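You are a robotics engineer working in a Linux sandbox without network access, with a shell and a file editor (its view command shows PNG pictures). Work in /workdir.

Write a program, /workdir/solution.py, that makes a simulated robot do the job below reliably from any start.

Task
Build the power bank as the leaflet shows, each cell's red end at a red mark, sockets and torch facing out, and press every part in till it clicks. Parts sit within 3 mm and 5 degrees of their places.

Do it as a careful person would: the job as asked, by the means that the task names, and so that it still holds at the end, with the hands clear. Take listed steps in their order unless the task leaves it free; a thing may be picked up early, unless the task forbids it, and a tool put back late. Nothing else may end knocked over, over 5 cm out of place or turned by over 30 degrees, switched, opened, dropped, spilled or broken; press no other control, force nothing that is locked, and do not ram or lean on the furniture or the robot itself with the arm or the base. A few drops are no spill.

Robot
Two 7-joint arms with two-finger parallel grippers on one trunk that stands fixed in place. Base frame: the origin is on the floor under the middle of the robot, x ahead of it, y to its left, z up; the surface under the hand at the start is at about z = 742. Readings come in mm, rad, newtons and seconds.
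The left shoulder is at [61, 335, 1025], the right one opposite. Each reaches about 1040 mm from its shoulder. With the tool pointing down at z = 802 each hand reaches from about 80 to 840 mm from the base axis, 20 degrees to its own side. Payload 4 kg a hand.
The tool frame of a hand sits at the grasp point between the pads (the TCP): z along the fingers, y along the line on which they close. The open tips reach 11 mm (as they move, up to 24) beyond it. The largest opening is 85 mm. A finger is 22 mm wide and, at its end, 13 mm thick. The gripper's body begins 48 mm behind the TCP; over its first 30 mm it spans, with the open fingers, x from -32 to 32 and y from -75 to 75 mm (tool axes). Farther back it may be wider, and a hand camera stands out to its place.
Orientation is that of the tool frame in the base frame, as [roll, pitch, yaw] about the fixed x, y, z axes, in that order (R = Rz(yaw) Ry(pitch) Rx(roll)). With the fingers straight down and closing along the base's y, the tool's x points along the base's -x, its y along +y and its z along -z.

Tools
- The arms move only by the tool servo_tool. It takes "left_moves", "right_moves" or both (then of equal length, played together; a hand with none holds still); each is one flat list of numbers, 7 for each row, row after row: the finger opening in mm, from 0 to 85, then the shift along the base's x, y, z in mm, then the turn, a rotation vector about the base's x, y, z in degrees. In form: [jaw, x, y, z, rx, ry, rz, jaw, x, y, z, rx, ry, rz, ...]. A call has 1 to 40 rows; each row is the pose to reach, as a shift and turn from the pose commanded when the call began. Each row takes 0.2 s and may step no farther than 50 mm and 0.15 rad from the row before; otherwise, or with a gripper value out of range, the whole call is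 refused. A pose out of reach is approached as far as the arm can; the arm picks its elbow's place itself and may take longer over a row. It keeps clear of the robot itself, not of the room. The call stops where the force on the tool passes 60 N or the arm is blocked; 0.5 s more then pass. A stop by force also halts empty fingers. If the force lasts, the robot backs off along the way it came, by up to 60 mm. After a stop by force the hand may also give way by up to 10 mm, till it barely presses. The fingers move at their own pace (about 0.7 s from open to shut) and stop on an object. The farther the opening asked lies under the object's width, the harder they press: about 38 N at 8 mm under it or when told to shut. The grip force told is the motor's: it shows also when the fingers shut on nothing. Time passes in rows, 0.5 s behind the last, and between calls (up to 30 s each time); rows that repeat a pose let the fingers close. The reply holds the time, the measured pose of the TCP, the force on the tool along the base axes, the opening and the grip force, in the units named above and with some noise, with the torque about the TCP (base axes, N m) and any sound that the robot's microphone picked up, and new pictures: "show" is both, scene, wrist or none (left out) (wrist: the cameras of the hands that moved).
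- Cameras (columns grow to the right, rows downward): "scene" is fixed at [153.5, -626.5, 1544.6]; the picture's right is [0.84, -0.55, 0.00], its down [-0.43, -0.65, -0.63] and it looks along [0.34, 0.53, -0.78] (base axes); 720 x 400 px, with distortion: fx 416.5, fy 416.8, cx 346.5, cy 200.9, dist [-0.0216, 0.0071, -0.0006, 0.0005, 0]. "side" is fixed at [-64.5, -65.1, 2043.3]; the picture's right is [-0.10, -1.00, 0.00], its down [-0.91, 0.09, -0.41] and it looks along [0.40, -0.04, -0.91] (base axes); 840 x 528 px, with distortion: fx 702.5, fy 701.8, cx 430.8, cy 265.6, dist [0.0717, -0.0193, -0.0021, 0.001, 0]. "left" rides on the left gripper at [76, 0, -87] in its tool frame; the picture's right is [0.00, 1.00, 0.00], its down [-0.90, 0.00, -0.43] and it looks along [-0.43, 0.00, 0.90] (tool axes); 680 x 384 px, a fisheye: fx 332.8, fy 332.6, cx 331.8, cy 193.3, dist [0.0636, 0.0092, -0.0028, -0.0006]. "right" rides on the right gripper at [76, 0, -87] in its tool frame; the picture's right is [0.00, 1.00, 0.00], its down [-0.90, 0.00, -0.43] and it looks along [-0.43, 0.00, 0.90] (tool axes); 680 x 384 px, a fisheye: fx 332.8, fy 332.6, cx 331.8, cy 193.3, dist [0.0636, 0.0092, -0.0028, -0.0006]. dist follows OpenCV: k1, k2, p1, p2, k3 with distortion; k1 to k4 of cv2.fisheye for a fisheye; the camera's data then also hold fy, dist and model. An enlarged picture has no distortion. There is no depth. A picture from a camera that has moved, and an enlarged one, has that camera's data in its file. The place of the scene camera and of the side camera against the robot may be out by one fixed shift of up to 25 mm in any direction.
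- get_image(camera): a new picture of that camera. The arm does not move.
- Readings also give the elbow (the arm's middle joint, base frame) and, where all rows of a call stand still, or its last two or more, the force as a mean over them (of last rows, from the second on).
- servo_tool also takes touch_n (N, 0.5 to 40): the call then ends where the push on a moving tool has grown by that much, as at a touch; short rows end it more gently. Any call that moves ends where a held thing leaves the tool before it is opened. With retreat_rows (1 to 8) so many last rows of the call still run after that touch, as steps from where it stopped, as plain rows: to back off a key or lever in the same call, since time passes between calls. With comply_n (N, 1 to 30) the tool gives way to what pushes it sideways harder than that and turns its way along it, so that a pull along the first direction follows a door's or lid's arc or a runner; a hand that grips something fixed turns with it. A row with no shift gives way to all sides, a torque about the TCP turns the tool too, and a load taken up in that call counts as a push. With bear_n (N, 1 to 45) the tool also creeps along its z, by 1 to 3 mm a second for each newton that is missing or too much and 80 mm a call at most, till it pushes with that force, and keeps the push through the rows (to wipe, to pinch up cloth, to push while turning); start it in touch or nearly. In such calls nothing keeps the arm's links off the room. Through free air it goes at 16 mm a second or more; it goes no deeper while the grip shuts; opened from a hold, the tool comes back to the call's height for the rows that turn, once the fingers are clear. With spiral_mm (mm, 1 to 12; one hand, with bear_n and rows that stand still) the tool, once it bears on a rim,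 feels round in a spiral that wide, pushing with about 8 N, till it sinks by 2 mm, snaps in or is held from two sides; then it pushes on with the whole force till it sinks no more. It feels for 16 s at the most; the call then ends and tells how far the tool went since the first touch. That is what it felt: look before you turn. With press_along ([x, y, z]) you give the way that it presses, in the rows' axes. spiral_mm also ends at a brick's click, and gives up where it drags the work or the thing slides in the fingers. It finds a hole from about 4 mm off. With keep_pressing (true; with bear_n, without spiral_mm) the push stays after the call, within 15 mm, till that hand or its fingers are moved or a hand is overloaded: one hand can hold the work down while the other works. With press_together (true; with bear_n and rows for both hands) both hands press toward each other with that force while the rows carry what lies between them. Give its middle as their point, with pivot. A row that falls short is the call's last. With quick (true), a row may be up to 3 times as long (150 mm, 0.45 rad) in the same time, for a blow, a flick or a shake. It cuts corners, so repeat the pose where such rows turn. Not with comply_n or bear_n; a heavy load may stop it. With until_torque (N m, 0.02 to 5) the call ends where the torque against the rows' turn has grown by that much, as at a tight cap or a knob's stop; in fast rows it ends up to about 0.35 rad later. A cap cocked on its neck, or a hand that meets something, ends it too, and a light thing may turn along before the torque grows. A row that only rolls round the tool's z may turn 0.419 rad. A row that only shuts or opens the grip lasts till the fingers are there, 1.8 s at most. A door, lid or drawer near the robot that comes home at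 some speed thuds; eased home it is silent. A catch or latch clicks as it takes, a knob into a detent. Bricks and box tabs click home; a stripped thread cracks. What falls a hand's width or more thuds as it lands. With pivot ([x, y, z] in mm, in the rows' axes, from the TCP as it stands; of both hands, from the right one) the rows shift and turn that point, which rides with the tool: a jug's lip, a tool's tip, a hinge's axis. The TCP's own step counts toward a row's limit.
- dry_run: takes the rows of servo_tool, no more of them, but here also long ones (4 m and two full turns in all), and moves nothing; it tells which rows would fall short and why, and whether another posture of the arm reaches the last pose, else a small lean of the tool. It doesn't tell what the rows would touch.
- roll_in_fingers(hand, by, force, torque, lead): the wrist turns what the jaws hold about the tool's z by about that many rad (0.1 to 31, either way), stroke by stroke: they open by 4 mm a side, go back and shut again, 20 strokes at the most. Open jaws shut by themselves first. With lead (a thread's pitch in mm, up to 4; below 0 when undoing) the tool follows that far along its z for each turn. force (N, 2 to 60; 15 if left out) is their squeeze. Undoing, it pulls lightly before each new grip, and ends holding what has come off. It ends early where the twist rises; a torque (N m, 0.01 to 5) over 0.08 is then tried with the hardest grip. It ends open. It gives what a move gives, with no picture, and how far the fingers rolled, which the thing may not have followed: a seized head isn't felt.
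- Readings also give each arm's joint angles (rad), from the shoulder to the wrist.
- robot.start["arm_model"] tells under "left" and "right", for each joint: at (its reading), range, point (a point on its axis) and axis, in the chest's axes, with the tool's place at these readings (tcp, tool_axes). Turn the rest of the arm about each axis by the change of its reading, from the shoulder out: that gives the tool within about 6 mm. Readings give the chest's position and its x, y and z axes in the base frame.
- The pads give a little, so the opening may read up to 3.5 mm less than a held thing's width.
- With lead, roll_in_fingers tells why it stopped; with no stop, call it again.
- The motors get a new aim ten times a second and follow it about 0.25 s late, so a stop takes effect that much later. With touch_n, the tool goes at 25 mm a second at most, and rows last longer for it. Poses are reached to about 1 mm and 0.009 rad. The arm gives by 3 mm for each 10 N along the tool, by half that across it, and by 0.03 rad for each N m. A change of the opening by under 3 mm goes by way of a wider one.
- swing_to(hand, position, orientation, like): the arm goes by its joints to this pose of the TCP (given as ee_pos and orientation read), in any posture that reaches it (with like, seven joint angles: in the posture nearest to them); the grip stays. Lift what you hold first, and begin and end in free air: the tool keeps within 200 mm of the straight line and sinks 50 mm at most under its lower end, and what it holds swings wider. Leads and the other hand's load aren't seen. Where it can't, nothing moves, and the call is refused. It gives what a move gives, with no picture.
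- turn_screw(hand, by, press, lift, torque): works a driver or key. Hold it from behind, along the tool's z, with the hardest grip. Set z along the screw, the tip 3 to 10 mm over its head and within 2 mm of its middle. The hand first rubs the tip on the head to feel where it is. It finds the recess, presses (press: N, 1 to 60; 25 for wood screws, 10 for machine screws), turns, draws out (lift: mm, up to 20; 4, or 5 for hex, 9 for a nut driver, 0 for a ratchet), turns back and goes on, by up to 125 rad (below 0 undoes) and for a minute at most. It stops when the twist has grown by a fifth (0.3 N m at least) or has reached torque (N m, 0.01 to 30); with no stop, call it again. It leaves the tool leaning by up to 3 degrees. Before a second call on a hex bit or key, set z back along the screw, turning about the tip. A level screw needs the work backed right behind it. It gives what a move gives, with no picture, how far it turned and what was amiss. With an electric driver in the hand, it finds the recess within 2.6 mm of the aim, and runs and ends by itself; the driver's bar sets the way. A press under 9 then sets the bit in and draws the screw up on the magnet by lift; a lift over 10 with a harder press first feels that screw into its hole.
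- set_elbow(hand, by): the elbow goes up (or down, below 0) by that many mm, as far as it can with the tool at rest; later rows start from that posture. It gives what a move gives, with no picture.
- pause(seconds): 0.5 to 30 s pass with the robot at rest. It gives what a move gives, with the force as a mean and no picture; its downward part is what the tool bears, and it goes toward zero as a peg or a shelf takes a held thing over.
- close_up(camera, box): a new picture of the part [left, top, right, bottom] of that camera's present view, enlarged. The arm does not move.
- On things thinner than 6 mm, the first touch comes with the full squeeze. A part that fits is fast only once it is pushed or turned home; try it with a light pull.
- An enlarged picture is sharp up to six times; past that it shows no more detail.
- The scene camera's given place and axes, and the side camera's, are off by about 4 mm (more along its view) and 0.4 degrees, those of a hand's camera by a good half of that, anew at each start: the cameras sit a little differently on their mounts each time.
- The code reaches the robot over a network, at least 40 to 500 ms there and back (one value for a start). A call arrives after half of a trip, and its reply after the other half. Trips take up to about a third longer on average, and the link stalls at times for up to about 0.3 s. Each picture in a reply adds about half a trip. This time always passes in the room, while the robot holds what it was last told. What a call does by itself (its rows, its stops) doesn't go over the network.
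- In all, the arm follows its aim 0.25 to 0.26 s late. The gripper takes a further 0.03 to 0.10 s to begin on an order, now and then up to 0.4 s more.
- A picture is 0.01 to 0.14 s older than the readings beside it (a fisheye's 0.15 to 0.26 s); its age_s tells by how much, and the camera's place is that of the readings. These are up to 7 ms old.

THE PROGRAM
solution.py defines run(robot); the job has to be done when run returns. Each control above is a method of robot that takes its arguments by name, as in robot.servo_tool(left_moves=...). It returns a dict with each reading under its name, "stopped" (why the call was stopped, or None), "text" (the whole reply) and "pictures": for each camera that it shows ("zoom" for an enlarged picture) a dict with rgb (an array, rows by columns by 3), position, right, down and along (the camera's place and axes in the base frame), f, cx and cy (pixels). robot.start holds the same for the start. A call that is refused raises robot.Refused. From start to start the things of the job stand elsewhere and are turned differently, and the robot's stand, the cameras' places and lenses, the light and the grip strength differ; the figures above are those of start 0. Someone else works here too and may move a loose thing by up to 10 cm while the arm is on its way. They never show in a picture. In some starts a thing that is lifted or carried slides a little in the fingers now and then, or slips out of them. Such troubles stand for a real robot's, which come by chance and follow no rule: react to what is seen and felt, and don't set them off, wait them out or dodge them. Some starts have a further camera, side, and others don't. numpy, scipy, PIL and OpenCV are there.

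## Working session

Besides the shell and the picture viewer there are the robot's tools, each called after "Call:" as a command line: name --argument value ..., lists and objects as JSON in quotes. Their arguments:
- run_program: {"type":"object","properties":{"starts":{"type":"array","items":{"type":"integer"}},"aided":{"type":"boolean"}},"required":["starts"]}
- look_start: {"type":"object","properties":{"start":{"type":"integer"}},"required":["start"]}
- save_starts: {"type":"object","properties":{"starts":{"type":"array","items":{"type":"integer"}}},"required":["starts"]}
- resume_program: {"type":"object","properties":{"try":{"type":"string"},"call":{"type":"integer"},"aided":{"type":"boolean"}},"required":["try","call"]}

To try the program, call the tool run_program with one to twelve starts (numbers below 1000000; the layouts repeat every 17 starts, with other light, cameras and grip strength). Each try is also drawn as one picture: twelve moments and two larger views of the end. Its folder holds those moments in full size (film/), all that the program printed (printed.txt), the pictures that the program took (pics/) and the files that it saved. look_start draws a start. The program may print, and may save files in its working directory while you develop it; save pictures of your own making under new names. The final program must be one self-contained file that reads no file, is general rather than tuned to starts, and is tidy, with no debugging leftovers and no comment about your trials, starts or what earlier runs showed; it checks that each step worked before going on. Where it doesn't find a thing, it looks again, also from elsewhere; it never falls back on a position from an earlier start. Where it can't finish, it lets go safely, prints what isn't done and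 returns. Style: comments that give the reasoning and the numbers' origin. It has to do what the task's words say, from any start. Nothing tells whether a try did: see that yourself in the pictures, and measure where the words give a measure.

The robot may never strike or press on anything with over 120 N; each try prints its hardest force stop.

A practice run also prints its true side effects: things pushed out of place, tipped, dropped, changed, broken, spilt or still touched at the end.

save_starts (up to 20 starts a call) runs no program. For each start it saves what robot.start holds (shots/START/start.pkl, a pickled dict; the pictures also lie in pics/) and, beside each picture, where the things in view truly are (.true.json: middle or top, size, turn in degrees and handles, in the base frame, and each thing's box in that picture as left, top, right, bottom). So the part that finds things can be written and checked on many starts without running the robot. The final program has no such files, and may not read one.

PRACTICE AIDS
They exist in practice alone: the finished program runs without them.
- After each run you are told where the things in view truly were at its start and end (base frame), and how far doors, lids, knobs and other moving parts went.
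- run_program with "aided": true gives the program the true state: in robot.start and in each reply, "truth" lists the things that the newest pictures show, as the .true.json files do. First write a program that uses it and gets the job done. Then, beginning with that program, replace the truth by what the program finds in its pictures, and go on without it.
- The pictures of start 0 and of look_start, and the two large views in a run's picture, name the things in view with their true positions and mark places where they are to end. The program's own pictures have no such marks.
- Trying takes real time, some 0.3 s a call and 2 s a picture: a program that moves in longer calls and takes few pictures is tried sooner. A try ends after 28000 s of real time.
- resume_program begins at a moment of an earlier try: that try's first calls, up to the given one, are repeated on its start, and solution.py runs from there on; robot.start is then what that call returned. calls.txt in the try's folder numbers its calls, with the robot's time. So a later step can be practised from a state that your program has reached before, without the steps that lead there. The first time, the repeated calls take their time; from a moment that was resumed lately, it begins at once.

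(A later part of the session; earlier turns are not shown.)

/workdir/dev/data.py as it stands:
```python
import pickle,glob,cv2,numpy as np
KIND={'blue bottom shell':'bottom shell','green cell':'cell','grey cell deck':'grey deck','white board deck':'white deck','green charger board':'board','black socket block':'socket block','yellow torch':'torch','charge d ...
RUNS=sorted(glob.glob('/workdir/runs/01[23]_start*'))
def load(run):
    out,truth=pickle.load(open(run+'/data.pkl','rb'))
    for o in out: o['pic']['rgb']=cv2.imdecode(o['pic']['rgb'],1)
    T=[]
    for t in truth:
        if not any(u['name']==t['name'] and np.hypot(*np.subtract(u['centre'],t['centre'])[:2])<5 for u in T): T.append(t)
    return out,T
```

```bash
cd /workdir; cat src/70_job.py; cat dev/hooks.py dev/build.sh
```

```text
# ---------------------------------------------------------------- handling
# tips:   how high the fingertips come on the part's side. They pass a cell's
#         equator, reach the table beside the thin board, and stay above the
#         white deck's 3 mm brackets.
# turn:   0 if the fingers close along the part's y, 90 if along its x.
# shifts: how far from the middle it may be gripped.
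# top:    (x, z) of the spot on which shut fingers press it home.
# forces: tried one after the other till it clicks, in N.
Handling = collections.namedtuple('Handling', 'tips turn shifts top forces')
HANDLING = {
    'cell': Handling(6, 0, (0, 8, 16), (0, 18.2), (9, 15, 22)),
    'grey deck': Handling(8, 0, (0, 15, 30), (0, 27), (9, 15, 22)),
    'white deck': Handling(4, 0, (0, 15, 30), (0, 14), (9, 15, 22)),
    'board': Handling(0, 0, (0, 8, 16), (-16, 11), (6, 10, 15)),
    'socket block': Handling(5, 90, (0, 4), (0, 11), (4, 7, 11)),
    'torch': Handling(5, 90, (0, 3), (0, 12), (4, 7, 11)),
    'display': Handling(3, 0, (0, 4), (0, 10), (4, 7, 11)),
    'top shell': Handling(5, 0, (0, 15, 30), (-10, 16), (9, 15, 22)),
    'button': Handling(3, 0, (0,), (0, 8), (4, 7, 11)),
}
DECKS = ('grey deck', 'white deck', 'top shell')

# hold: the tool's pose in the part's frame. interim: the grasp only serves to
# get a part out of a tight spot; it is put down and gripped anew.
Grasp = collections.namedtuple('Grasp', 'cost arm thing hold width opening interim label')


def holding(kind, turn, shift, lean=0, roll=0):
    """The tool's pose in the part's frame, and the width between the pads.
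    lean is about the closing line; roll is about a cell's own axis."""
    size = bounds(SHAPES[kind])[1]
    width = 2 * size[0 if turn % 180 and kind != 'button' else 1]
    tips = HANDLING[kind].tips + 8 * abs(np.sin(np.radians(lean)))  # a leaning pad dips a corner
    hold = flat(0, 0, tips, turn) @ DOWN @ pose((shift, 0, 0), (0, lean, 0))
    axis = (0, 0, size[2] / 2)
    return pose(axis, (roll, 0, 0)) @ inverse(pose(axis)) @ backed(hold, fingertip(width)), width


def overlap(tool, opening, points):
    """How deep the points reach into the room that the fingers need, with 2 mm to spare."""
    x, y, z = apply(inverse(tool), points).T
    above = fingertip(opening - 8) + 2 - z
    depths = [np.minimum(np.minimum(wide + 2 - abs(x), opening / 2 + thick + 2 - abs(y)), above - start)
              for wide, thick, start in ((11, 13, 0), (15, 19, 14), (20, 27, 34))]
    return np.max(depths, initial=0)


class Job:
    def __init__(self, robot):
        self.robot = robot
        self.arms = [Arm(robot, 'right'), Arm(robot, 'left')]
        self.arm = self.arms[0]  # the one at work; the other waits
        self.table = Table()
        self.origin = None  # where the part in the hand lay
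        self.unheard = 0  # parts that sit right although no click was heard

    @property
    def clicks_due(self):
        """How many clicks the parts that are in still owe."""
        return len(self.table.built) - self.unheard - sum(arm.clicks for arm in self.arms)

    def use(self, arm):
        if arm is not self.arm:
            self.arm.park()
            self.arm = arm
        return arm

    def travel(self, goal):
        """Goes to the goal with fingertips and load 20 mm above everything."""
        arm, table = self.arm, self.table
        floor = table.level + max(table.height, 28) + 20 + 32
        start, end = (raised(T, max(0, floor - T[2, 3])) for T in (arm.aim, goal))
        goals = [start] * int(start[2, 3] > arm.aim[2, 3] + 3) + [end] * int(end[2, 3] > goal[2, 3] + 3) + [goal]
        arm.go(*goals, intrusion=table.intrusion)
        arm.tidy()

    # ------------------------------------------------------------ looking

    def overviews(self, arm, x=450):
        """Moves the arm along its half of the table, from the middle outward.
        From 240 mm up the camera sees the table's whole depth."""
        self.use(arm)
        for y in -arm.sign * np.array([40, 170, 300, 430]):
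            y = min(y, self.table.left + 80)  # the wall is 300 mm beyond the mat
            self.travel(flat(x, y, self.table.level + 240, 90 * arm.sign) @ DOWN)
            yield

    def find_stack(self, height=1):
        """Searches the table for the power bank."""
        arms = [self.arm] if self.arm.load else self.arms
        for x, arm in itertools.product((450, 400, 520), arms):
            for _ in self.overviews(arm, x):
                if self.table.spot_stack(arm, height):
                    return
        raise Trouble('the bottom shell is not to be seen')

    def find(self, kind):
        """Searches the table till a part of that kind is known."""
        side = self.arms if self.arm is self.arms[0] else self.arms[::-1]
        for x, arm in itertools.product((450, 400, 520), side):
            for _ in self.overviews(arm, x):
                self.table.scan(arm, [kind])
                if self.table.of_kind(kind):
                    return
        raise Trouble(f'no {kind} is to be seen')

    def feel_level(self):
        """Measures the table's height by a light touch on the bottom shell's cross wall."""
        arm, table = self.arm, self.table
        touch = min((table.base @ flat(0, 0, CROSS_WALL + fingertip(0), turn) @ DOWN for turn in (90, 270)), key=arm.strain)
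        arm.jaw = 0
        self.travel(raised(touch, 25))
        if not arm.feel(raised(touch, -15), force=2, pace=1.2):
            raise Trouble('the bottom shell was not felt')
        table.level += arm.tool[2, 3] - touch[2, 3]
        table.base[2, 3] = table.level
        arm.go(raised(arm.aim, 40))
        arm.jaw = 85

    def calibrate(self, arm):
        """A hand camera sits a few mm off its stated place. Close-ups of the
        bottom shell from all round and from two heights tell by how much."""
        table, views = self.table, []
        self.use(arm)
        centre = apply(table.base, (0, 0, 8))
        bearing = np.degrees(np.arctan2(*(centre - arm.shoulder)[1::-1]))
        for height, roll in ((250, 90), (190, 60), (190, 140), (190, 220), (190, 300), (250, 270)):
            view = flat(*centre, bearing + roll) @ DOWN @ pose((0.22 * height - 76, 0, 87 - height))
            self.travel(arm.eased(view, centre))
            picture = arm.look(apply(table.base, corners(table.stack)), margin=14)
            if fit(table.stack, table.base, [picture], (6, 6, 4, 0.3, 0.3, 3), (7, 4, 2, 1.2))[1] < MATCH:
                raise Trouble('the bottom shell is not where it was')
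            views.append((arm.tool, picture))
        mount = arm.mount
        table.base, match = arm.calibrate(table.stack, table.base, views)
        if match < MATCH:
            arm.mount = mount
            raise Trouble('the views of the bottom shell disagree')

    def prepare(self):
        """Calibrates both hands and takes stock of the table."""
        for arm in self.arms:
            arm.wake()
        kinds = sorted(HANDLING, key=lambda kind: -np.prod(bounds(SHAPES[kind])[1][:2]))
        for arm in self.arms:
            for attempt in range(4):
                try:
                    if attempt or arm is self.arms[0]:
                        self.find_stack(height=4)
                        self.feel_level()
                    self.calibrate(arm)
                    break
                except Trouble as trouble:
                    print('Again:', trouble)
            else:
                raise Trouble(f'the {arm.side} camera could not be calibrated')
            for _ in self.overviews(arm):
                self.table.scan(arm, kinds)

    # ------------------------------------------------------------ picking

    def plan(self, things, seat):
        """The grasp with the most room for the fingers that is comfortable
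        for an arm both where the part lies and at its seat."""
        table, grasps = self.table, []
        for thing in things:
            kind, how = thing.kind, HANDLING[thing.kind]
            points = table.obstacles(but=thing)
            points = points[norm(points - thing.pose[:3, 3], axis=1) < 120]
            turns = range(0, 180, 30) if kind == 'button' else [0] if kind in DECKS else (0, 90)
            for turn in turns:
                interim = turn != how.turn and kind != 'button'
                options = []
                for shift, gap in itertools.product([0] if interim else {*how.shifts, *np.negative(how.shifts)}, (6, 3)):
                    hold, width = holding(kind, turn, shift)
                    opening = min(width + 2 * gap, 85)
                    cost = 3 * overlap(thing.pose @ hold, opening, points) + 0.1 * abs(shift) + 0.4 * (6 - gap)
                    options.append((cost + 4 * thing.failed.count((turn, shift)), shift, opening))
                base, shift, opening = min(options)
                leans = [(lean, 0) for lean in (0, -5, 5, -10, 10, -16, 16)]
                if kind == 'cell' and not interim:
                    leans += [(lean, roll) for lean in (0, -10, 10) for roll in (-15, -8, 8, 15)]
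                for flip, (lean, roll) in itertools.product((0, 180), leans):
                    hold, width = holding(kind, turn + flip, -shift if flip else shift, lean, roll)
                    pick = thing.pose @ hold
                    place = table.base @ pose(seat) @ holding(kind, turn + flip, -shift if flip else shift, lean)[0]
                    cost = base + 15 * interim + 0.3 * np.hypot(lean, roll) + 0.2 * table.intrusion(pick)
                    for arm in self.arms:
                        if cost < min((grasp.cost for grasp in grasps), default=np.inf):
                            strain = arm.strain(pick) + 0.2 * arm.strain(backed(pick, 70))
                            strain += 0 if interim or kind == 'button' else arm.strain(place)
                            strain += 8 * thing.failed.count((arm.side, flip)) + 2 * (arm is not self.arm)
                            grasps.append(Grasp(cost + strain, arm, thing, hold, width, opening, interim,
                                                [(turn, shift), (arm.side, flip)]))
        return min(grasps, key=lambda grasp: grasp.cost)

    def look_at(self, thing, earlier=()):
        """Measures a part anew. Gives the close-up, or None if it is not there."""
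        solids = SHAPES[thing.kind]
        picture = self.arm.look(apply(thing.pose, corners(solids)))
        T, match = fit(solids, thing.pose, [picture], freedom(thing.kind, 1))
        if match < MATCH:
            return None
        if earlier:
            T = fit(solids, T, [picture, *earlier], freedom(thing.kind, 1), (1.5, 1.2))[0]
        thing.pose = upright(thing.kind, T)
        return picture

    def pick(self, kind, seat):
        """Takes up a part of that kind. Gives the grasp."""
        table = self.table
        if not table.of_kind(kind):
            self.find(kind)
        grasp = self.plan(table.of_kind(kind), seat)
        arm, thing = self.use(grasp.arm), grasp.thing
        thing.failed += grasp.label
        arm.jaw = grasp.opening
        self.travel(backed(thing.pose @ grasp.hold, 90))
        planned = thing.pose
        first = self.look_at(thing)
        if first:
            arm.go(backed(thing.pose @ grasp.hold, 28))
        if not first or norm((thing.pose - planned)[:3, 3]) > 12 or not self.look_at(thing, [first]):
            table.loose.remove(thing)
            raise Trouble(f'the {kind} is not where it was')

        # The tips reach farther as the fingers close.
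        goal = thing.pose @ grasp.hold
        arm.settle(backed(goal, 28), within=1.2)
        if kind == 'board':
            arm.feel(backed(goal, 5), force=3, pace=3)
            arm.feel(backed(goal, -4), force=2, pace=0.8)
        else:
            arm.feel(goal, force=4, pace=3)
        if apply(inverse(goal), arm.tool[:3, 3])[2] < -2:
            raise Trouble(f'the fingers met something beside the {kind}')
        arm.grip(0)
        if not -3 < arm.read('opening') - grasp.width < 1.5:
            arm.grip(grasp.opening)
            table.loose.remove(thing)
            raise Trouble(f'the fingers did not close on the {kind}')

        # The pads centre and square the part; the rest is as it lay.
        shift = apply(inverse(arm.tool), thing.pose[:3, 3]) - inverse(grasp.hold)[:3, 3]
        load = upright(kind, pose(shift * (1, 0, 1)) @ inverse(grasp.hold), (0, 0, -1))
        arm.load, arm.width, self.origin = (kind, load), float(arm.read('opening')), thing
        table.loose.remove(thing)
        arm.go(backed(arm.aim, 12))
        return grasp

    def put_down(self, T):
        """Lays the load down at that pose and lets go."""
        arm = self.arm
        kind, load = arm.load
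        goal = T @ inverse(load)
        self.travel(raised(goal, 20))
        arm.feel(raised(goal, -6), force=3, pace=2)
        self.table.loose.append(Thing(kind, upright(kind, arm.tool @ load)))
        self.let_go()

    def let_go(self):
        arm = self.arm
        arm.load = None
        arm.grip(min(arm.width + 7, 85))
        arm.go(backed(arm.aim, 25))

    # ------------------------------------------------------------ placing

    def check_load(self):
        """Measures how the part lies in the fingers now."""
        arm = self.arm
        kind, load = arm.load
        solids = SHAPES[kind]
        picture = arm.look(apply(arm.tool @ load, corners(solids)))
        # The pads leave it free to slide along them and to pivot between them.
        axes = abs(load[:3, :3].T)
        spread = np.r_[axes @ (3, 0.5, 2), axes @ (0.3, 4, 1)]
        T, match = fit(solids, arm.tool @ load, [picture], spread)
        if match < MATCH:
            raise Trouble(f'the {kind} has moved in the fingers')
        arm.load = kind, upright(kind, inverse(arm.tool) @ T, (0, 0, -1), load[:3, 0])

    def look_at_stack(self):
        """Measures the power bank's pose anew. False if it is not there."""
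        table = self.table
        picture = self.arm.look(apply(table.base, corners(table.stack)))
        T, match = fit(table.stack, table.base, [picture], (6, 6, 0.3, 0.05, 0.05, 5))
        if match > MATCH:
            table.base = flat(*T[:2, 3], table.level, yaw_of(T))
        return match > MATCH

    def seated(self, seat):
        """The tool pose that puts the load on its seat."""
        kind, load = self.arm.load
        turns = range(0, 360, 30) if kind == 'button' else [0]
        return min((self.table.base @ flat(*seat, turn) @ inverse(load) for turn in turns),
                   key=lambda T: self.arm.strain(T) + 0.002 * norm(turn_of(T @ inverse(self.arm.aim))))

    def carry(self, seat):
        """Brings the load to the power bank and measures both."""
        arm, table = self.arm, self.table
        for _ in range(3):
            # Drawn back, the camera sees more of the stack; a deck must also go aside.
            asides = (-80, 80) if arm.load[0] in DECKS else (0,)
            views = [raised(self.seated(seat) @ pose((-20, aside, 0)), 45) for aside in asides]
            view = min(views, key=lambda T: arm.strain(T) + table.intrusion(T) + 0.01 * norm((T - arm.aim)[:3, 3]))
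            self.travel(arm.eased(view, view[:3, 3]))
            if self.look_at_stack():
                return self.check_load()
            if not table.spot_stack(arm):
                self.find_stack()
        raise Trouble('the power bank is not to be seen')

    def press(self, goal, forces, due):
        """Pushes toward the goal, harder each time, till the click is heard."""
        for force in forces:
            if self.clicks_due <= due:
                break
            self.arm.feel(raised(goal, -4 - force / 2), force, pace=0.8)
        return self.clicks_due <= due

    def press_home(self, kind, seat, due):
        """Presses on a part with shut fingers. Gives how far above its seat it ends."""
        arm, how = self.arm, HANDLING[kind]
        spot = self.table.base @ pose(np.add(seat, (how.top[0], 0, how.top[1] + fingertip(0))))
        goal = min((spot @ flat(0, 0, 0, how.turn + turn) @ DOWN for turn in (0, 180)),
                   key=lambda T: arm.strain(T) + 0.1 * norm(turn_of(T @ inverse(arm.aim))))
        goal = arm.eased(goal, apply(goal, (0, 0, fingertip(0))))
        arm.jaw = 0
        arm.go(raised(goal, 14 if kind == 'cell' else 8))
        arm.settle(raised(goal, 14 if kind == 'cell' else 8), within=1)
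        self.press(goal, how.forces, due)
        left = arm.tool[2, 3] - goal[2, 3]
        arm.go(raised(arm.aim, 12))
        return left

    def place(self, seat):
        """Sets the load on its seat and presses it in."""
        arm, table = self.arm, self.table
        kind = arm.load[0]
        goal = self.seated(seat)
        over = 16 if kind == 'cell' else 9
        arm.go(raised(goal, 45), raised(goal, over))
        arm.settle(raised(goal, over), within=0.7)
        if kind in DECKS or kind == 'board':
            arm.feel(raised(goal, 5), force=3, pace=1.5)
            arm.settle(raised(goal, 5), within=0.5)
            if not self.press(goal, HANDLING[kind].forces, -1) and arm.tool[2, 3] > goal[2, 3] + 1.5:
                arm.go(raised(arm.aim, 20))
                raise Trouble(f'the {kind} does not go in')
        elif kind == 'cell':
            arm.feel(goal, force=3, pace=1.5)
        else:
            arm.feel(raised(goal, 2), force=2, pace=1.2)
            arm.settle(raised(goal, 2), within=0.35)
        self.let_go()
        if self.clicks_due > -1:
            self.press_home(kind, seat, -1)

    def verify(self, kind, seat):
        """Looks whether the part sits on its seat."""
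        arm, table = self.arm, self.table
        arm.jaw = 60
        view = raised(arm.aim @ pose((-20, 0, 0)), 60)
        arm.go(arm.eased(view, view[:3, 3]))
        stack = table.with_part(kind, seat)
        picture = arm.look(apply(table.base, corners(stack)))
        base, match = fit(stack, table.base, [picture], (3, 3, 0.3, 0.05, 0.05, 3))
        T, own = fit(SHAPES[kind], base @ pose(seat), [picture], (3, 3, 0.5, 0.3, 0.5, 5), around=[(table.stack, base)])
        off = inverse(base @ pose(seat)) @ upright(kind, T, ahead=base[:3, 0])
        if min(match, own) < MATCH - 0.1 or norm(off[:2, 3]) > 2 or abs(yaw_of(off)) > 3:
            raise Trouble(f'the {kind} is not on its seat')
        table.base, table.stack = flat(*base[:2, 3], table.level, yaw_of(base)), stack
        table.built.append((kind, seat))
        if self.clicks_due:
            print(f'No click heard for the {kind}')
            self.unheard += self.clicks_due

    def recover(self, kind):
        """After trouble: empties the hand safely and looks around."""
        arm = self.arm
        if arm.load:
            self.put_down(self.origin.pose)
        arm.jaw = max(arm.jaw, float(arm.read('opening')) + 4) if arm.jaw else 30
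        arm.go(raised(arm.aim, 30))
        arm.jaw = 85
        self.travel(arm.eased(raised(arm.aim, self.table.level + 200 - arm.aim[2, 3]), arm.aim[:3, 3]))
        self.table.scan(arm, [kind])

    def install(self, kind, seat):
        for _ in range(8):
            try:
                grasp = self.pick(kind, seat)
                if grasp.interim:
                    spot = self.table.free_spot(bounds(SHAPES[kind])[1][0] + 25, grasp.thing.pose[:2, 3])
                    self.put_down(flat(*spot, yaw_of(grasp.thing.pose)))
                    continue
                self.carry(seat)
                self.place(seat)
                return self.verify(kind, seat)
            except Trouble as trouble:
                print('Again:', trouble)
                self.recover(kind)
        raise Trouble(f'the {kind} could not be put in')


def run(robot):
    job = Job(robot)
    try:
        job.prepare()
        for kind, seat in STEPS:
            job.install(kind, seat)
        print('The power bank is built.')
    except Trouble as trouble:
        print(f'Not done, as {trouble}:', ', '.join(kind for kind, _ in STEPS[len(job.table.built):]))
    job.arm.park()


# ======== development only
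import pickle as _pk, time as _tm, traceback as _tb
np.set_printoptions(precision=2, suppress=True, linewidth=200)
_L = open('trace.txt', 'w'); _FITS = []; _S = dict(n=0, clock=0, pics=0, job=None)
def _log(*a):
    _L.write(f"[{_S['n']} {_S['clock']:.0f}] " + ' '.join(str(x) for x in a) + '\n'); _L.flush()
def _p(T): return f"{T[:3,3]} y{yaw_of(T):.1f} t{np.degrees(np.arccos(np.clip(abs(T[2,2]),0,1))):.1f}"
def _name(solids):
    return next((k for k, v in SHAPES.items() if v is solids), 'stack')
class _Rec:
    def __init__(s, robot):
        s._r = robot; s.start = robot.start; s.Refused = robot.Refused; s.log = []
    def __getattr__(s, n):
        f = getattr(s._r, n)
        def call(**k):
            r = f(**k); _S['n'] += 1; _S['clock'] = r.get('clock', _S['clock'])
            for p in (r.get('pictures') or {}).values(): p['call'] = _S['n']
            if r.get('truth'): _S['truth'] = r['truth']
            s.log.append((n, k, {a: b for a, b in r.items() if a not in ('pictures', 'text')}))
            if r.get('heard'): _log('   HEARD', r['heard'])
            if r.get('stopped') and 'as much as was asked' not in r['stopped']: _log('   STOPPED', r['stopped'])
            return r
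        return call
_fit = fit
def fit(solids, guess, pictures, spread, *a, **k):
    T, m = _fit(solids, guess, pictures, spread, *a, **k); d = inverse(guess) @ T
    _log('   fit', _name(solids), f'm{m:.2f}', _p(T), 'd', d[:3, 3], turn_of(d), 'pic', [p.data.get('call') for p in pictures])
    _FITS.append(dict(name=_name(solids), solids=solids, guess=guess, T=T, m=m, spread=spread, around=k.get('around', ()), pics=[({a: b for a, b in p.data.items() if a != 'rgb'}, p.place, p.hidden_by, p.gain) for p in pictures]))
    return T, m
def _wrap(cls, name, before=None, after=None):
    f = getattr(cls, name, None)
    if f is None: return
    def g(self, *a, **k):
        if before: before(self, *a, **k)
        try: r = f(self, *a, **k)
        except Trouble as e:
            if not getattr(e, 'told', 0): _log('TROUBLE in', name, e); e.told = 1
            raise
        if after: after(self, r, *a, **k)
        return r
    setattr(cls, name, g)
_wrap(Job, 'install', lambda s, kind, seat: _log('=====', kind, seat, 'due', s.clicks_due))
for _n in 'pick carry place verify recover put_down find find_stack press_home let_go mend'.split():
    _wrap(Job, _n, lambda s, *a, _n=_n, **k: _log(_n), (lambda s, r, *a, **k: _log('  left', r)) if _n == 'press_home' else None)
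_wrap(Job, 'plan', after=lambda s, g, *a, **k: _log('  plan', f'{g.cost:.1f}', g.arm.side, g.label, 'interim' * g.interim, 'open', round(g.opening), _p(g.thing.pose), 'tool', g.arm.unfold(g.thing.pose @ g.hold)[3:]))
_wrap(Job, 'feel_level', after=lambda s, r: _log('level', s.table.level))
_wrap(Job, 'prepare', after=lambda s, r: _log('stock', s.table.back, [(t.kind, *t.pose[:3, 3].round().astype(int).tolist()) for t in s.table.loose]))
_wrap(Arm, 'calibrate', after=lambda s, r, *a: _log('mount', s.side, s.mount[:3, 3], _p(r[0]), f'{r[1]:.2f}'))
_wrap(Arm, 'feel', after=lambda s, r, goal, force, pace: _log('   feel', force, 'touch' if r else 'free', 'tool-goal', (s.tool - goal)[:3, 3], 'z', round(s.tool[2, 3], 2), 'F', s.read('force')))
_wrap(Arm, 'settle', lambda s, *a, **k: _S.update(n0=_S['n']), lambda s, r, goal, within: _log('   settle', within, 'n', _S['n'] - _S['n0'], (s.tool - goal)[:3, 3], turn_of(s.tool @ inverse(goal))))
_wrap(Arm, 'grip', after=lambda s, r, jaw: _log('   grip', round(jaw), s.read('opening'), 'F', s.read('force')))
_wrap(Arm, 'go', after=lambda s, r, *a, **k: (norm((s.tool - s.aim)[:3, 3]) > 3 or abs(s.joints[6]) > 165 or norm(s.read('force')) > 5) and _log('   go', s.side, (s.tool - s.aim)[:3, 3], s.joints.round(), 'F', s.read('force')))
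_wrap(Arm, 'tidy', lambda s: _S.update(q=s.joints, n1=_S['n'], e=s.read('elbow')), lambda s, r: _S['n'] > _S['n1'] and _log('   tidy', _S['n'] - _S['n1'], _S['q'].round(), s.joints.round(), _S['e'].round()))
_run = run
def run(robot):
    robot = _Rec(robot); t0 = _tm.time(); c0 = _tm.process_time()
    try: _run(robot)
    except Exception:
        _log(_tb.format_exc()); print(_tb.format_exc()[-600:])
    finally:
        _log('real', round(_tm.time() - t0), 'cpu', round(_tm.process_time() - c0)); _pk.dump((robot.log, _FITS), open('log.pkl', 'wb'))
#!/bin/sh
cd /workdir; if [ "$1" = final ]; then cat src/*.py > solution.py; else cat src/*.py dev/hooks.py $1 > solution.py; fi; python3 -m py_compile solution.py && wc -l solution.py
```

```bash
cd /workdir; ls runs | tail; awk '/===== board/,0' runs/016_start105/trace.txt | cut -c1-190
```

```text
013_start113
013_start114
013_start115
013_start116
014_start109
014_start112
015_start0
015_start105
016_start0
016_start105
[523 942] ===== board (0, 0, 48) due 0
[523 942] pick
[523 942]   plan 2.8 right [(0, 0), ('right', 180)]  open 48 [ 338.95 -302.51  740.47] y9.1 t0.3 tool [  0.11   0.26 182.53]
[527 954]    fit board m0.96 [ 339.07 -303.44  741.45] y9.1 t0.2 d [-0.03 -0.93  0.98] [-0.01 -0.33  0.01] pic [526]
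[530 957]    fit board m0.91 [ 339.2  -303.31  741.68] y9.0 t0.4 d [0.15 0.1  0.24] [ 0.04 -0.29 -0.11] pic [529]
[530 957]    fit board m0.94 [ 339.17 -303.37  741.7 ] y9.0 t0.5 d [-0.05 -0.05  0.01] [-0.01 -0.04  0.07] pic [529, 526]
[531 959]    settle 1.2 n 1 [ 0.08 -0.62  0.99] [ 0.22  0.29 -0.27]
[532 962]    feel 3 free tool-goal [ 0.22  0.69 -0.32] z 769.3 F [-0.6 -0.2  0.5]
[533 964]    feel 2 touch tool-goal [-0.14 -0.75  2.38] z 763.0 F [ 0.5 -0.1 -0.4]
[534 966]    grip 0 36.2 F [-1.   2.6  5.9]
[535 967] carry
[537 975]    tidy 1 [  77.   38.   38.   98.  -28.   55. -126.] [  64.   35.   19.   97.  -14.   51. -139.] [ 126.  -75. 1352.]
[539 976]    fit stack m0.89 [344.89  22.52 741.35] y-99.0 t0.0 d [ 1.14  0.15 -0.35] [0.   0.01 0.13] pic [538]
[541 978]    fit board m0.88 [348.82  42.44 833.96] y-99.0 t0.3 d [ 0.63  0.23 -0.24] [-0.05  0.44 -0.2 ] pic [540]
[541 978] place
[543 981]    settle 0.7 n 1 [-0.07  0.23 -0.14] [-0.04  0.26 -0.08]
[544 983]    feel 3 free tool-goal [0.23 0.53 0.46] z 818.4 F [0.8 0.1 0.3]
[545 984]    settle 0.5 n 1 [-0.37 -0.27  0.26] [-0.04  0.26 -0.08]
[546 987]    HEARD snap
[546 987]    feel 6 touch tool-goal [0.23 0.33 5.66] z 811.6 F [-0.2 -0.3  0.9]
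[546 987] let_go
[547 989]    grip 43 42.8 F [-0.1  0.2  0.1]
[548 990] verify
[551 993]    fit stack m0.99 [344.77  22.55 741.22] y-98.9 t0.0 d [-0.   -0.12 -0.48] [-0.   -0.01  0.1 ] pic [550]
[551 993]    fit board m0.96 [344.82  22.76 788.86] y-98.9 t0.0 d [-0.21  0.02 -0.36] [-0.    0.03 -0.08] pic [550]
[551 993] ===== socket block (-59, 0, 48) due 0
[551 993] pick
[551 993]   plan 0.0 right [(90, 0), ('right', 0)]  open 30 [275.72  90.31 741.19] y126.1 t0.1 tool [ -0.07  -0.06 152.84]
[554 1002]    fit socket block m0.82 [275.06  89.47 741.27] y126.3 t0.1 d [-0.29  1.02  0.08] [-0.08  0.01  0.28] pic [553]
[557 1005]    fit socket block m0.94 [275.38  89.74 741.28] y126.3 t0.2 d [ 0.03 -0.42  0.01] [-0.08 -0.07 -0.05] pic [556]
[557 1005]    fit socket block m0.89 [274.92  89.44 740.56] y126.4 t0.2 d [ 0.03  0.56 -0.71] [-0.02 -0.09  0.06] pic [556, 553]
[559 1008]    settle 1.2 n 2 [-0.3  -0.38  0.04] [ 0.08 -0.35  0.31]
[560 1011]    feel 4 free tool-goal [-0.76  0.74  0.24] z 769.9 F [-0.2 -0.4  0.3]
[561 1012]    grip 0 17.8 F [-0.4  0.  -0.4]
[562 1014] carry
[564 1023]    tidy 1 [ 25.  49. -50.  86.  40.  64.  88.] [ 43.  39. -15.  87.  11.  55. 110.] [ 344. -209. 1308.]
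[566 1024]    fit stack m0.96 [344.32  23.29 740.71] y-98.7 t0.0 d [-0.66 -0.56 -0.99] [0.04 0.   0.16] pic [565]
[568 1026]    fit socket block m0.98 [374.12  78.2  833.66] y-98.6 t0.8 d [ 0.2   0.32 -1.5 ] [0.99 0.   0.01] pic [567]
[568 1026] place
[571 1031]    settle 0.7 n 2 [0.06 0.2  0.06] [0.14 0.31 0.14]
[572 1033]    feel 2 free tool-goal [-0.24  0.1  -0.04] z 822.6 F [ 0.3  0.6 -0.5]
[572 1033]    settle 0.35 n 0 [-0.24  0.1  -0.04] [0.15 0.36 0.14]
[572 1033] let_go
[573 1035]    grip 25 24.8 F [ 0.1 -0.5  0.2]
[574 1036] press_home
[575 1038]    settle 1 n 0 [ 0.35  0.19 -0.7 ] [0.25 0.25 0.53]
[576 1042]    HEARD snap
[576 1042]    feel 4 touch tool-goal [-0.45  0.49  4.9 ] z 823.7 F [ 0.   0.5 -0.2]
[577 1043]   left -1.099999999999909
[577 1043] verify
[580 1046]    fit stack m0.96 [344.57  23.38 740.72] y-98.7 t0.0 d [-0.13  0.23 -0.98] [0.03 0.02 0.01] pic [579]
[580 1046]    fit socket block m0.78 [353.43  81.58 788.7 ] y-98.9 t0.1 d [ 0.12 -0.02 -0.03] [ 0.01  0.03 -0.22] pic [579]
[580 1046] ===== torch (60, 0, 48) due 0
[580 1046] pick
[580 1046]   plan 0.0 right [(90, 0), ('right', 0)]  open 30 [ 408.41 -111.37  741.27] y25.7 t0.3 tool [ 0.24  0.14 83.18]
[584 1061]    tidy 2 [ 64.  33.  47. 110. -32.  50. -65.] [ 46.  28.  21. 109. -14.  45. -83.] [ 170. -119. 1375.]
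[586 1062]    fit torch m1.00 [ 408.76 -111.43  740.99] y25.5 t0.4 d [ 0.29 -0.2  -0.29] [ 0.1  -0.   -0.16] pic [585]
[589 1065]    fit torch m1.00 [ 408.58 -111.41  740.69] y25.6 t0.4 d [-0.15  0.09 -0.3 ] [0.02 0.01 0.  ] pic [588]
[589 1065]    fit torch m1.00 [ 408.59 -111.22  740.3 ] y25.5 t0.5 d [ 0.09  0.16 -0.39] [ 0.09 -0.03 -0.02] pic [588, 585]
[590 1067]    settle 1.2 n 1 [ 0.3   0.06 -0.  ] [ 0.14  0.04 -0.04]
[591 1070]    feel 4 free tool-goal [0.7  0.24 1.3 ] z 770.7 F [0.1 0.1 0.2]
[592 1071]    grip 0 16.0 F [0.1 0.  0.7]
[593 1072] carry
[596 1086]    tidy 1 [ 14.  35. -45. 107.  32.  51.  96.] [ 36.  28. -12. 108.   8.  45. 119.] [ 292. -277. 1369.]
[598 1088]    fit stack m0.95 [344.86  22.82 740.85] y-98.7 t0.0 d [ 0.51  0.37 -0.85] [ 0.04 -0.   -0.03] pic [597]
[600 1090]    fit torch m0.73 [355.47 -39.32 834.47] y-99.2 t1.9 d [ 0.14  0.43 -1.04] [-2.12  0.02 -0.19] pic [599]
[600 1090] place
[601 1092]    settle 0.7 n 0 [-0.55  0.39 -0.3 ] [-0.29  0.1  -0.5 ]
[602 1094]    feel 2 free tool-goal [0.25 0.19 0.6 ] z 823.8 F [ 0.2  0.6 -1.4]
[607 1100]    settle 0.35 n 5 [ 0.15  0.09 -0.4 ] [-0.29  0.1  -0.5 ]
[607 1100] let_go
[608 1102]    grip 23 22.9 F [0.5 0.8 0.7]
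[609 1103] press_home
[610 1105]    settle 1 n 0 [ 0.25  0.38 -1.3 ] [-0.07 -0.22 -0.3 ]
[611 1108]    HEARD snap
[611 1108]    feel 4 touch tool-goal [-0.45 -0.52  4.7 ] z 824.5 F [-0.2 -0.2  1.3]
[612 1110]   left -1.2999999999999545
[612 1110] verify
[615 1113]    fit stack m0.95 [345.1   22.78 740.8 ] y-98.7 t0.0 d [-0.    0.25 -0.9 ] [ 0.05 -0.    0.07] pic [614]
[615 1113]    fit torch m0.67 [335.22 -36.36 788.72] y-99.1 t0.0 d [-0.04 -0.83 -0.08] [ 0.   -0.   -0.45] pic [614]
[615 1113] ===== display (18, 0, 53) due 0
[615 1113] pick
[615 1113]   plan 0.0 right [(0, 0), ('right', 0)]  open 33 [ 416.41 -247.73  740.7 ] y-150.9 t0.4 tool [ -0.36   0.14 195.04]
[618 1122]    fit display m1.00 [ 416.6 -247.4  741. ] y-150.9 t0.3 d [-0.33 -0.19  0.3 ] [-0.    0.15 -0.07] pic [617]
[621 1125]    fit display m0.95 [ 416.82 -247.43  741.47] y-150.8 t0.3 d [-0.18  0.13  0.47] [-0.01  0.02  0.1 ] pic [620]
[621 1125]    fit display m1.00 [ 416.8  -247.37  741.42] y-150.9 t0.3 d [-0.   -0.06 -0.06] [ 0.02  0.15 -0.05] pic [620, 617]
[622 1127]    settle 1.2 n 1 [ 0.84  0.47 -0.12] [ 0.18 -0.    0.27]
[623 1130]    feel 4 free tool-goal [ 0.87 -0.42 -0.42] z 768.0 F [-1.3  0.  -0.4]
[624 1131]    grip 0 21.3 F [ 0.6  0.1 -0.3]
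[625 1132] carry
[628 1138]    fit stack m0.96 [344.88  23.25 741.28] y-99.0 t0.0 d [-0.43 -0.29 -0.42] [-0.    0.   -0.31] pic [627]
[630 1140]    fit display m0.72 [338.94 -13.62 839.52] y-98.6 t1.2 d [-0.95 -0.23  0.2 ] [ 0.01  0.87 -0.05] pic [629]
[630 1140] place
[632 1143]    settle 0.7 n 1 [-0.04 -0.32 -0.48] [ 0.16 -0.13  0.05]
[633 1145]    feel 2 free tool-goal [ 0.16  0.38 -0.28] z 822.9 F [-0.3  0.7 -0.5]
[645 1160]    settle 0.35 n 12 [0.36 0.38 0.02] [ 0.16 -0.13  0.05]
[645 1160] let_go
[646 1162]    grip 28 27.7 F [-1.  -0.8  0.6]
[647 1163] press_home
[648 1165]    settle 1 n 0 [0.13 0.33 0.3 ] [0.01 0.03 0.04]
[649 1168]    HEARD snap
[649 1168]    feel 4 touch tool-goal [-0.17  0.03  4.9 ] z 827.7 F [0.4 1.2 0.6]
[650 1170]   left -1.099999999999909
[650 1170] verify
[653 1173]    fit stack m0.90 [344.97  23.6  741.31] y-99.0 t0.0 d [-0.36  0.04 -0.39] [ 0.  0. -0.] pic [652]
[653 1173]    fit display m0.87 [342.17   6.06 794.04] y-99.3 t0.2 d [-0.23 -0.03 -0.27] [-0.01  0.16 -0.34] pic [652]
[653 1173] ===== top shell (0, 0, 48) due 0
[653 1173] pick
[653 1173]   plan 12.2 right [(0, 0), ('right', 0)]  open 63 [ 640.47 -241.44  740.17] y39.2 t1.1 tool [-0.05  1.13 30.07]
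[656 1186]    tidy 1 [  34.   58.   58.   69.  -47.   78. -120.] [  21.   50.   25.   69.  -21.   67. -136.] [ 362. -137. 1244.]
[660 1189]    fit top shell m1.00 [ 640.56 -241.09  741.03] y39.1 t1.4 d [0.27 0.22 0.86] [ 0.11  0.2  -0.08] pic [659]
[663 1192]    fit top shell m1.00 [ 640.22 -241.09  740.63] y39.1 t1.3 d [-0.25  0.21 -0.41] [ 0.02 -0.09 -0.01] pic [662]
[663 1192]    fit top shell m0.99 [ 640.33 -240.91  740.74] y39.1 t1.9 d [0.19 0.07 0.11] [ 0.8   0.01 -0.  ] pic [662, 659]
[663 1192]    settle 1.2 n 0 [-0.13  0.28  0.39] [-0.8  -0.42 -0.09]
[664 1196]    feel 4 free tool-goal [ 0.16 -0.21 -0.22] z 766.3 F [0.9 0.  0.2]
[665 1198]    grip 0 51.2 F [ 0.  -0.4 -0.2]
[666 1199] carry
[669 1212]    tidy 1 [ 21.  39. -32.  94.  24.  54.  19.] [ 32.  36. -14.  94.  10.  51.  31.] [ 309. -240. 1351.]
[671 1213]    fit stack m0.70 [344.65  23.63 740.69] y-98.7 t0.0 d [ 0.03 -0.32 -1.01] [-0.03 -0.01  0.28] pic [670]
[673 1216]    fit top shell m0.90 [420.88  -8.05 836.63] y-98.6 t1.2 d [-0.44 -0.81  1.79] [-0.12  1.04  0.37] pic [672]
[673 1216] place
[680 1226]    settle 0.7 n 6 [-0.26 -0.38  0.13] [ 0.45 -0.15 -0.04]
[681 1227]    feel 3 free tool-goal [-0.16 -0.08 -0.77] z 818.2 F [-0.3 -0.1 -1.4]
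[681 1227]    settle 0.5 n 0 [-0.16 -0.08 -0.77] [ 0.35 -0.02  0.08]
[682 1230]    HEARD snap
[682 1230]    feel 9 touch tool-goal [0.24 0.22 8.63] z 814.1 F [-1.  -0.8  1.2]
[682 1230] let_go
[683 1232]    grip 58 58.4 F [1.1 0.5 1. ]
[684 1233] verify
[687 1236]    fit stack m0.90 [345.09  23.51 740.5 ] y-99.1 t0.0 d [ 0.05  0.45 -1.2 ] [-0.    0.01 -0.45] pic [686]
[687 1236]    fit top shell m0.96 [345.09  23.49 788.16] y-99.1 t0.2 d [ 0.02  0.   -0.34] [0.01 0.15 0.  ] pic [686]
[687 1236] ===== button (-30, 0, 64) due 0
[687 1236] pick
[687 1236]   plan 0.0 right [(0, 0), ('right', 180)]  open 26 [ 453.25 -200.67  742.08] y0.0 t0.1 tool [ -0.05  -0.01 161.04]
[690 1243]    fit button m1.00 [ 453.94 -200.72  742.55] y0.0 t0.1 d [ 0.69 -0.05  0.47] [ 0.01 -0.08  0.  ] pic [689]
[693 1246]    fit button m1.00 [ 454.72 -200.56  743.34] y0.0 t0.1 d [0.79 0.16 0.79] [-0.01 -0.03  0.  ] pic [692]
[693 1246]    fit button m1.00 [ 454.5  -200.63  743.3 ] y0.0 t0.2 d [-0.22 -0.07 -0.04] [-0.08 -0.01 -0.  ] pic [692, 689]
[694 1248]    settle 1.2 n 1 [ 0.73 -0.19 -0.7 ] [ 0.39  0.94 -0.  ]
[695 1251]    feel 4 free tool-goal [ 0.06  0.07 -0.3 ] z 770.1 F [-0.5 -0.3 -0.3]
[696 1252]    grip 0 14.6 F [ 0.2 -0.7 -0.3]
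[697 1254] carry
[700 1259]    fit stack m0.94 [345.13  23.65 739.96] y-98.9 t0.0 d [-0.14  0.02 -1.74] [-0.05  0.    0.27] pic [699]
[702 1261]    fit button m0.62 [329.47  55.73 850.22] y-9.0 t1.2 d [1.14 0.12 0.44] [-0.    0.14  0.  ] pic [701]
[702 1261] TROUBLE in carry the button has moved in the fingers
[702 1261] recover
[702 1261] put_down
[704 1269]    feel 3 touch tool-goal [-0.36  0.37  6.3 ] z 770.6 F [ 0.4 -0.1 -0.6]
[704 1269] let_go
[705 1270]    grip 22 21.4 F [0.4 0.3 0.5]
[710 1277] pick
[710 1277]   plan 0.0 right [(0, 0), ('right', 180)]  open 26 [ 453.81 -200.1   743.6 ] y0.0 t0.6 tool [  0.21   0.57 161.34]
[713 1280]    fit button m1.00 [ 453.75 -200.15  744.01] y0.0 t0.5 d [-0.07 -0.04  0.41] [-0.03 -0.06  0.  ] pic [712]
[716 1284]    fit button m0.98 [ 454.8  -200.03  744.45] y0.0 t0.5 d [1.04 0.11 0.44] [-0.04 -0.01  0.  ] pic [715]
[716 1284]    fit button m0.99 [ 454.26 -200.08  743.94] y0.0 t0.5 d [-0.53 -0.04 -0.51] [-0.02  0.02 -0.  ] pic [715, 712]
[716 1284]    settle 1.2 n 0 [-0.86  0.6  -0.34] [-0.03  0.06 -0.17]
[717 1287]    feel 4 free tool-goal [ 0.3  -0.16 -0.84] z 770.2 F [ 0.1  0.3 -1.2]
[718 1288]    grip 0 14.9 F [ 0.7  0.  -0.7]
[719 1290] carry
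[722 1295]    fit stack m0.95 [345.42  23.59 739.96] y-98.9 t0.0 d [ 0.01  0.3  -1.74] [-0.04  0.    0.02] pic [721]
[724 1297]    fit button m0.72 [331.45  57.76 850.48] y-8.6 t0.4 d [0.89 0.15 0.34] [-0.    0.24  0.  ] pic [723]
[724 1297] place
[726 1301]    settle 0.7 n 1 [-0.18 -0.39  0.18] [-0.21 -0.02  0.15]
[727 1303]    feel 2 free tool-goal [ 0.22 -0.19  0.58] z 834.3 F [ 0.  -0.3  0.3]
[728 1304]    settle 0.35 n 1 [0.02 0.21 0.28] [-0.23 -0.13  0.15]
[728 1304] let_go
[729 1305]    grip 22 22.4 F [-0.6 -0.1 -0.3]
[730 1307] press_home
[731 1311]    settle 1 n 0 [-0.05  0.07 -0.3 ] [-0.01 -0.09  0.17]
[732 1314]    feel 4 touch tool-goal [-0.15 -0.03  6.8 ] z 838.6 F [ 0.4 -0.1  0.3]
[733 1317]    feel 7 touch tool-goal [-0.15  0.17  8.2 ] z 838.5 F [-0.4 -1.   2.1]
[734 1320]    HEARD snap
[734 1320]    feel 11 touch tool-goal [-0.05 -0.13  9.3 ] z 837.6 F [ 0.9 -0.7  2.2]
[735 1322]   left -0.1999999999999318
[735 1322] verify
[738 1324]    fit stack m0.83 [343.35  24.02 740.67] y-98.7 t0.0 d [-0.1  -2.11 -1.03] [-0.   -0.    0.17] pic [737]
[738 1324]    fit button m1.00 [347.8   53.91 804.75] y-98.7 t0.0 d [-0.21 -0.12  0.08] [ 0.    0.04 -0.  ] pic [737]
[739 1334] real 1120 cpu 111
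```

```bash
cd /workdir; cat runs/016_start0/printed.txt; awk '/===== display/,0' runs/016_start0/trace.txt | cut -c1-190 | head -60; cat dev/show.py dev/lib.py
```

```text
Again: the cell is not where it was
Again: the grey deck is not where it was
Again: the display has moved in the fingers
Again: the display has moved in the fingers
Again: the display has moved in the fingers
Again: the display has moved in the fingers
Again: the display has moved in the fingers
Again: the display has moved in the fingers
Again: the display has moved in the fingers
Again: the display has moved in the fingers
Not done, as the display could not be put in: display, top shell, button
[579 982] ===== display (18, 0, 53) due 0
[579 982] pick
[579 982]   plan 0.0 right [(0, 0), ('right', 0)]  open 33 [ 339.97 -271.65  740.14] y-101.3 t0.1 tool [  0.01  -0.14 245.95]
[582 987]    fit display m1.00 [ 339.43 -268.45  740.83] y-101.2 t0.2 d [-3.04 -1.15  0.69] [0.01 0.07 0.05] pic [581]
[585 990]    fit display m0.95 [ 339.57 -268.59  741.23] y-101.2 t0.2 d [0.11 0.16 0.4 ] [ 0. -0. -0.] pic [584]
[585 990]    fit display m1.00 [ 339.59 -268.23  741.52] y-101.2 t0.5 d [-0.35 -0.05  0.29] [ 0.09  0.34 -0.01] pic [584, 581]
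[585 990]    settle 1.2 n 0 [-0.39 -0.6   1.88] [-0.61  0.03  0.13]
[586 993]    feel 4 free tool-goal [-0.14  0.41  0.28] z 768.8 F [-0.5 -0.6  0.3]
[587 994]    grip 0 21.4 F [-0.6  0.   0.9]
[588 995] carry
[591 1000]    fit stack m0.93 [ 381.24 -165.21  741.11] y-145.8 t0.0 d [-0.49  2.17 -0.49] [-0.    0.   -0.19] pic [590]
[593 1002]    fit display m0.64 [ 348.54 -186.54  839.7 ] y-143.6 t0.4 d [ 0.03  1.37 -0.22] [-0.11 -0.55  1.57] pic [592]
[593 1002] TROUBLE in carry the display has moved in the fingers
[593 1002] recover
[593 1002] put_down
[595 1009]    feel 3 touch tool-goal [-0.89  0.26  5.8 ] z 768.6 F [0.3 0.2 0.1]
[595 1009] let_go
[596 1010]    grip 28 29.0 F [ 0.  -0.5 -0.7]
[601 1016] pick
[601 1016]   plan 0.0 right [(0, 0), ('right', 0)]  open 33 [ 338.75 -268.06  741.32] y-101.0 t0.5 tool [  0.21  -0.43 245.62]
[604 1020]    fit display m1.00 [ 339.92 -268.27  741.29] y-99.3 t0.6 d [-0.02  1.18 -0.03] [-0.01  0.14  1.67] pic [603]
[607 1023]    fit display m0.97 [ 339.93 -268.35  741.38] y-99.3 t0.5 d [0.08 0.03 0.09] [-0.   -0.1   0.03] pic [606]
[607 1023]    fit display m0.99 [ 339.94 -268.24  741.43] y-99.3 t0.6 d [-0.11 -0.01  0.05] [ 0.03  0.16 -0.02] pic [606, 603]
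[607 1023]    settle 1.2 n 0 [ 0.81 -0.68 -0.23] [ 0.22 -0.01  0.09]
[608 1026]    feel 4 free tool-goal [ 0.58 -0.47 -0.43] z 768.0 F [-0.1  0.3 -0.3]
[609 1027]    grip 0 21.3 F [ 0.1  0.3 -0.1]
[610 1028] carry
[613 1033]    fit stack m0.92 [ 381.15 -165.14  741.13] y-145.6 t0.0 d [ 0.04 -0.1  -0.47] [-0.   -0.    0.14] pic [612]
[615 1035]    fit display m0.62 [ 350.95 -187.74  839.39] y-144.1 t0.5 d [-0.14  1.27 -0.24] [-0.1  -0.86  1.47] pic [614]
[615 1035] TROUBLE in carry the display has moved in the fingers
[615 1035] recover
[615 1035] put_down
[617 1042]    feel 3 touch tool-goal [ 0.24 -0.31  5.9 ] z 768.0 F [0.2 0.1 0.9]
[617 1042] let_go
[618 1043]    grip 28 28.9 F [-0.5 -0.4 -0.2]
[625 1051] pick
[625 1051]   plan 0.0 right [(0, 0), ('right', 0)]  open 33 [ 340.14 -268.57  741.33] y-99.5 t0.5 tool [  0.34  -0.38 247.44]
[628 1054]    fit display m1.00 [ 341.32 -268.64  741.45] y-97.8 t0.6 d [-0.13  1.17  0.11] [-0.01  0.07  1.71] pic [627]
[631 1058]    fit display m0.97 [ 341.48 -268.72  741.36] y-97.8 t0.5 d [ 0.06  0.17 -0.09] [-0.02 -0.08 -0.  ] pic [630]
[631 1058]    fit display m0.99 [ 341.4  -268.71  741.33] y-97.8 t0.5 d [ 0.   -0.08 -0.03] [0.03 0.01 0.02] pic [630, 627]
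[631 1058]    settle 1.2 n 0 [ 0.26 -0.06 -0.04] [ 0.52 -0.    0.28]
[632 1061]    feel 4 free tool-goal [ 0.98 -0.23  0.36] z 768.7 F [-0.2  0.  -0.1]
[633 1062]    grip 0 21.2 F [ 0.1 -0.2 -0.1]
[634 1063] carry
[637 1068]    fit stack m0.93 [ 381.25 -165.46  741.14] y-145.7 t0.0 d [ 0.09  0.32 -0.46] [-0.   -0.   -0.12] pic [636]
[639 1070]    fit display m0.63 [ 350.33 -187.76  839.32] y-143.8 t0.4 d [ 0.2   1.25 -0.21] [-0.09 -0.75  1.63] pic [638]
[639 1070] TROUBLE in carry the display has moved in the fingers
[639 1070] recover
[639 1070] put_down
[641 1077]    feel 3 touch tool-goal [ 0.08 -0.12  5.9 ] z 768.8 F [-0.2  0.9  0.8]
[641 1077] let_go
[642 1078]    grip 28 28.1 F [0.1 0.7 0.7]
[647 1085] pick
[647 1085]   plan 0.0 right [(0, 0), ('right', 0)]  open 33 [ 341.49 -268.74  741.24] y-97.6 t0.7 tool [  0.53  -0.39 249.64]
[650 1088]    fit display m1.00 [ 342.88 -269.27  741.37] y-95.9 t0.7 d [0.33 1.45 0.13] [-0.01  0.01  1.74] pic [649]
[653 1091]    fit display m0.96 [ 343.09 -269.26  741.4 ] y-95.8 t0.5 d [-0.02  0.21  0.03] [-0.01 -0.2   0.09] pic [652]
[653 1091]    fit display m1.00 [ 342.98 -269.36  741.23] y-95.8 t0.4 d [ 0.11 -0.1  -0.16] [ 0.01 -0.06 -0.02] pic [652, 649]
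[654 1093]    settle 1.2 n 1 [ 0.67 -0.58  0.26] [-0.03 -0.05  0.02]
[655 1095]    feel 4 free tool-goal [ 0.09  0.09 -0.24] z 768.0 F [-0.1 -0.2  0.5]
[656 1097]    grip 0 21.0 F [0.2 0.8 0.3]
"""show.py run call [call...] : overlays of the fits that used these pictures"""
import sys;sys.path[:0]=['/workdir/dev']
from lib import *
@functools.cache
def picfile(run,call):
    log=pickle.load(open(run+'/log.pkl','rb'))[0];k=sum(n in('get_image','close_up') for n,_,_ in log[:call])
    return sorted([f for f in glob.glob(f'{run}/pics/*.png') if '/000_' not in f],key=lambda f:int(os.path.basename(f).split('_')[0]))[k-1]
def getfit(run,f,i=0):
    d,place,hid,gain=f['pics'][i];d=dict(d);d['rgb']=cv2.imread(picfile(run,d['call']))[...,::-1].copy()
    hid=[(SHAPES[f['name']] if f['name'] in SHAPES and len(s)==len(SHAPES[f['name']]) and s[0][0]!='hand' else s,T) for s,T in hid]
    return Picture(d,place,hid,gain)
def fits(run): return pickle.load(open(run+'/log.pkl','rb'))[1]
if __name__=='__main__':
    ims=[]
    for a in sys.argv[1:]:
        if not a[0].isdigit() or '_' in a: run=glob.glob('/workdir/runs/'+a)[0];F=fits(run);continue
        c,_,j=a.partition('.');c=int(c);fs=[f for f in F if f['pics'][0][0]['call']==c]
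        if not fs: ims.append(cv2.imread(picfile(run,c))[...,::-1]);continue
        f=fs[int(j)] if j else max(fs,key=lambda f:f['m']);p=getfit(run,f);s=SHAPES.get(f['name'],f['solids'])
        im=overlay(p,[(s,f['T']),*f['around']]);cv2.putText(im,f"{a} {f['name']} {f['m']:.2f}",(5,22),0,.7,(255,255,255),2);ims.append(im)
    mont(ims,min(len(ims),3 if len(ims)>4 else 2),size=680 if len(ims)<=2 else 520 if len(ims)<=4 else 450)
import sys,glob,os
sys.path[:0]=['/workdir/dev']
from data import *
np.set_printoptions(precision=2,suppress=True,linewidth=170)
for _f in sorted(glob.glob('/workdir/src/*.py')): exec(compile(open(_f).read(),_f,'exec'))
def truepose(t):
    k=KIND[t['name']]
    return k,flat(t['centre'][0],t['centre'][1],t['centre'][2]-9.2 if k=='cell' else t['foot_top_z'][0],t['yaw'])
X0=np.array([[0,-.902,-.431,75.75],[1,0,0,0],[0,-.431,.902,-87.1],[0,0,0,1]]);X0[:3,:3]=Rotation.from_matrix(X0[:3,:3]).as_matrix()
def pic(o,mount=X0):
    p=Picture(o['pic'],o['tool']@mount,[(gripper(o['jaw']),o['tool'])],1);p.tool=o['tool'];return p
def overlay(p,bodies,reach=1.2,scale=1):
    im=np.ascontiguousarray(p.data['rgb'].copy());im=cv2.resize(im,None,fx=scale,fy=scale)
    P,A,F,C=p.edges(*bodies[0],reach,bodies[1:])
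    for u,f,c in zip((p.project(P)+.5)*scale-.5,F,C):
        col=(0,255,0) if c>.3 and abs(f)<.3 else (255,255,0) if c>.3 and abs(f)<.6 else (255,0,255) if c>.3 else (0,255,255)
        cv2.circle(im,(int(u[0]*8),int(u[1]*8)),12,col,-1,cv2.LINE_AA,3)
    return im
def mont(ims,cols,out='tmp/a.png',size=None):
    if size: ims=[cv2.resize(i,(size,int(size*i.shape[0]/i.shape[1])),interpolation=cv2.INTER_AREA) for i in ims]
    h=max(i.shape[0] for i in ims);w=max(i.shape[1] for i in ims)
    im=np.zeros((h*((len(ims)+cols-1)//cols),w*cols,3),np.uint8)
    for k,i in enumerate(ims): im[h*(k//cols):h*(k//cols)+i.shape[0],w*(k%cols):w*(k%cols)+i.shape[1]]=i
    cv2.imwrite(out,im[...,::-1])
```

```bash
cd /workdir; python3 dev/show.py 016_start0 592 016_start105 629 599 701 723 737
```

```text
(no output)
```

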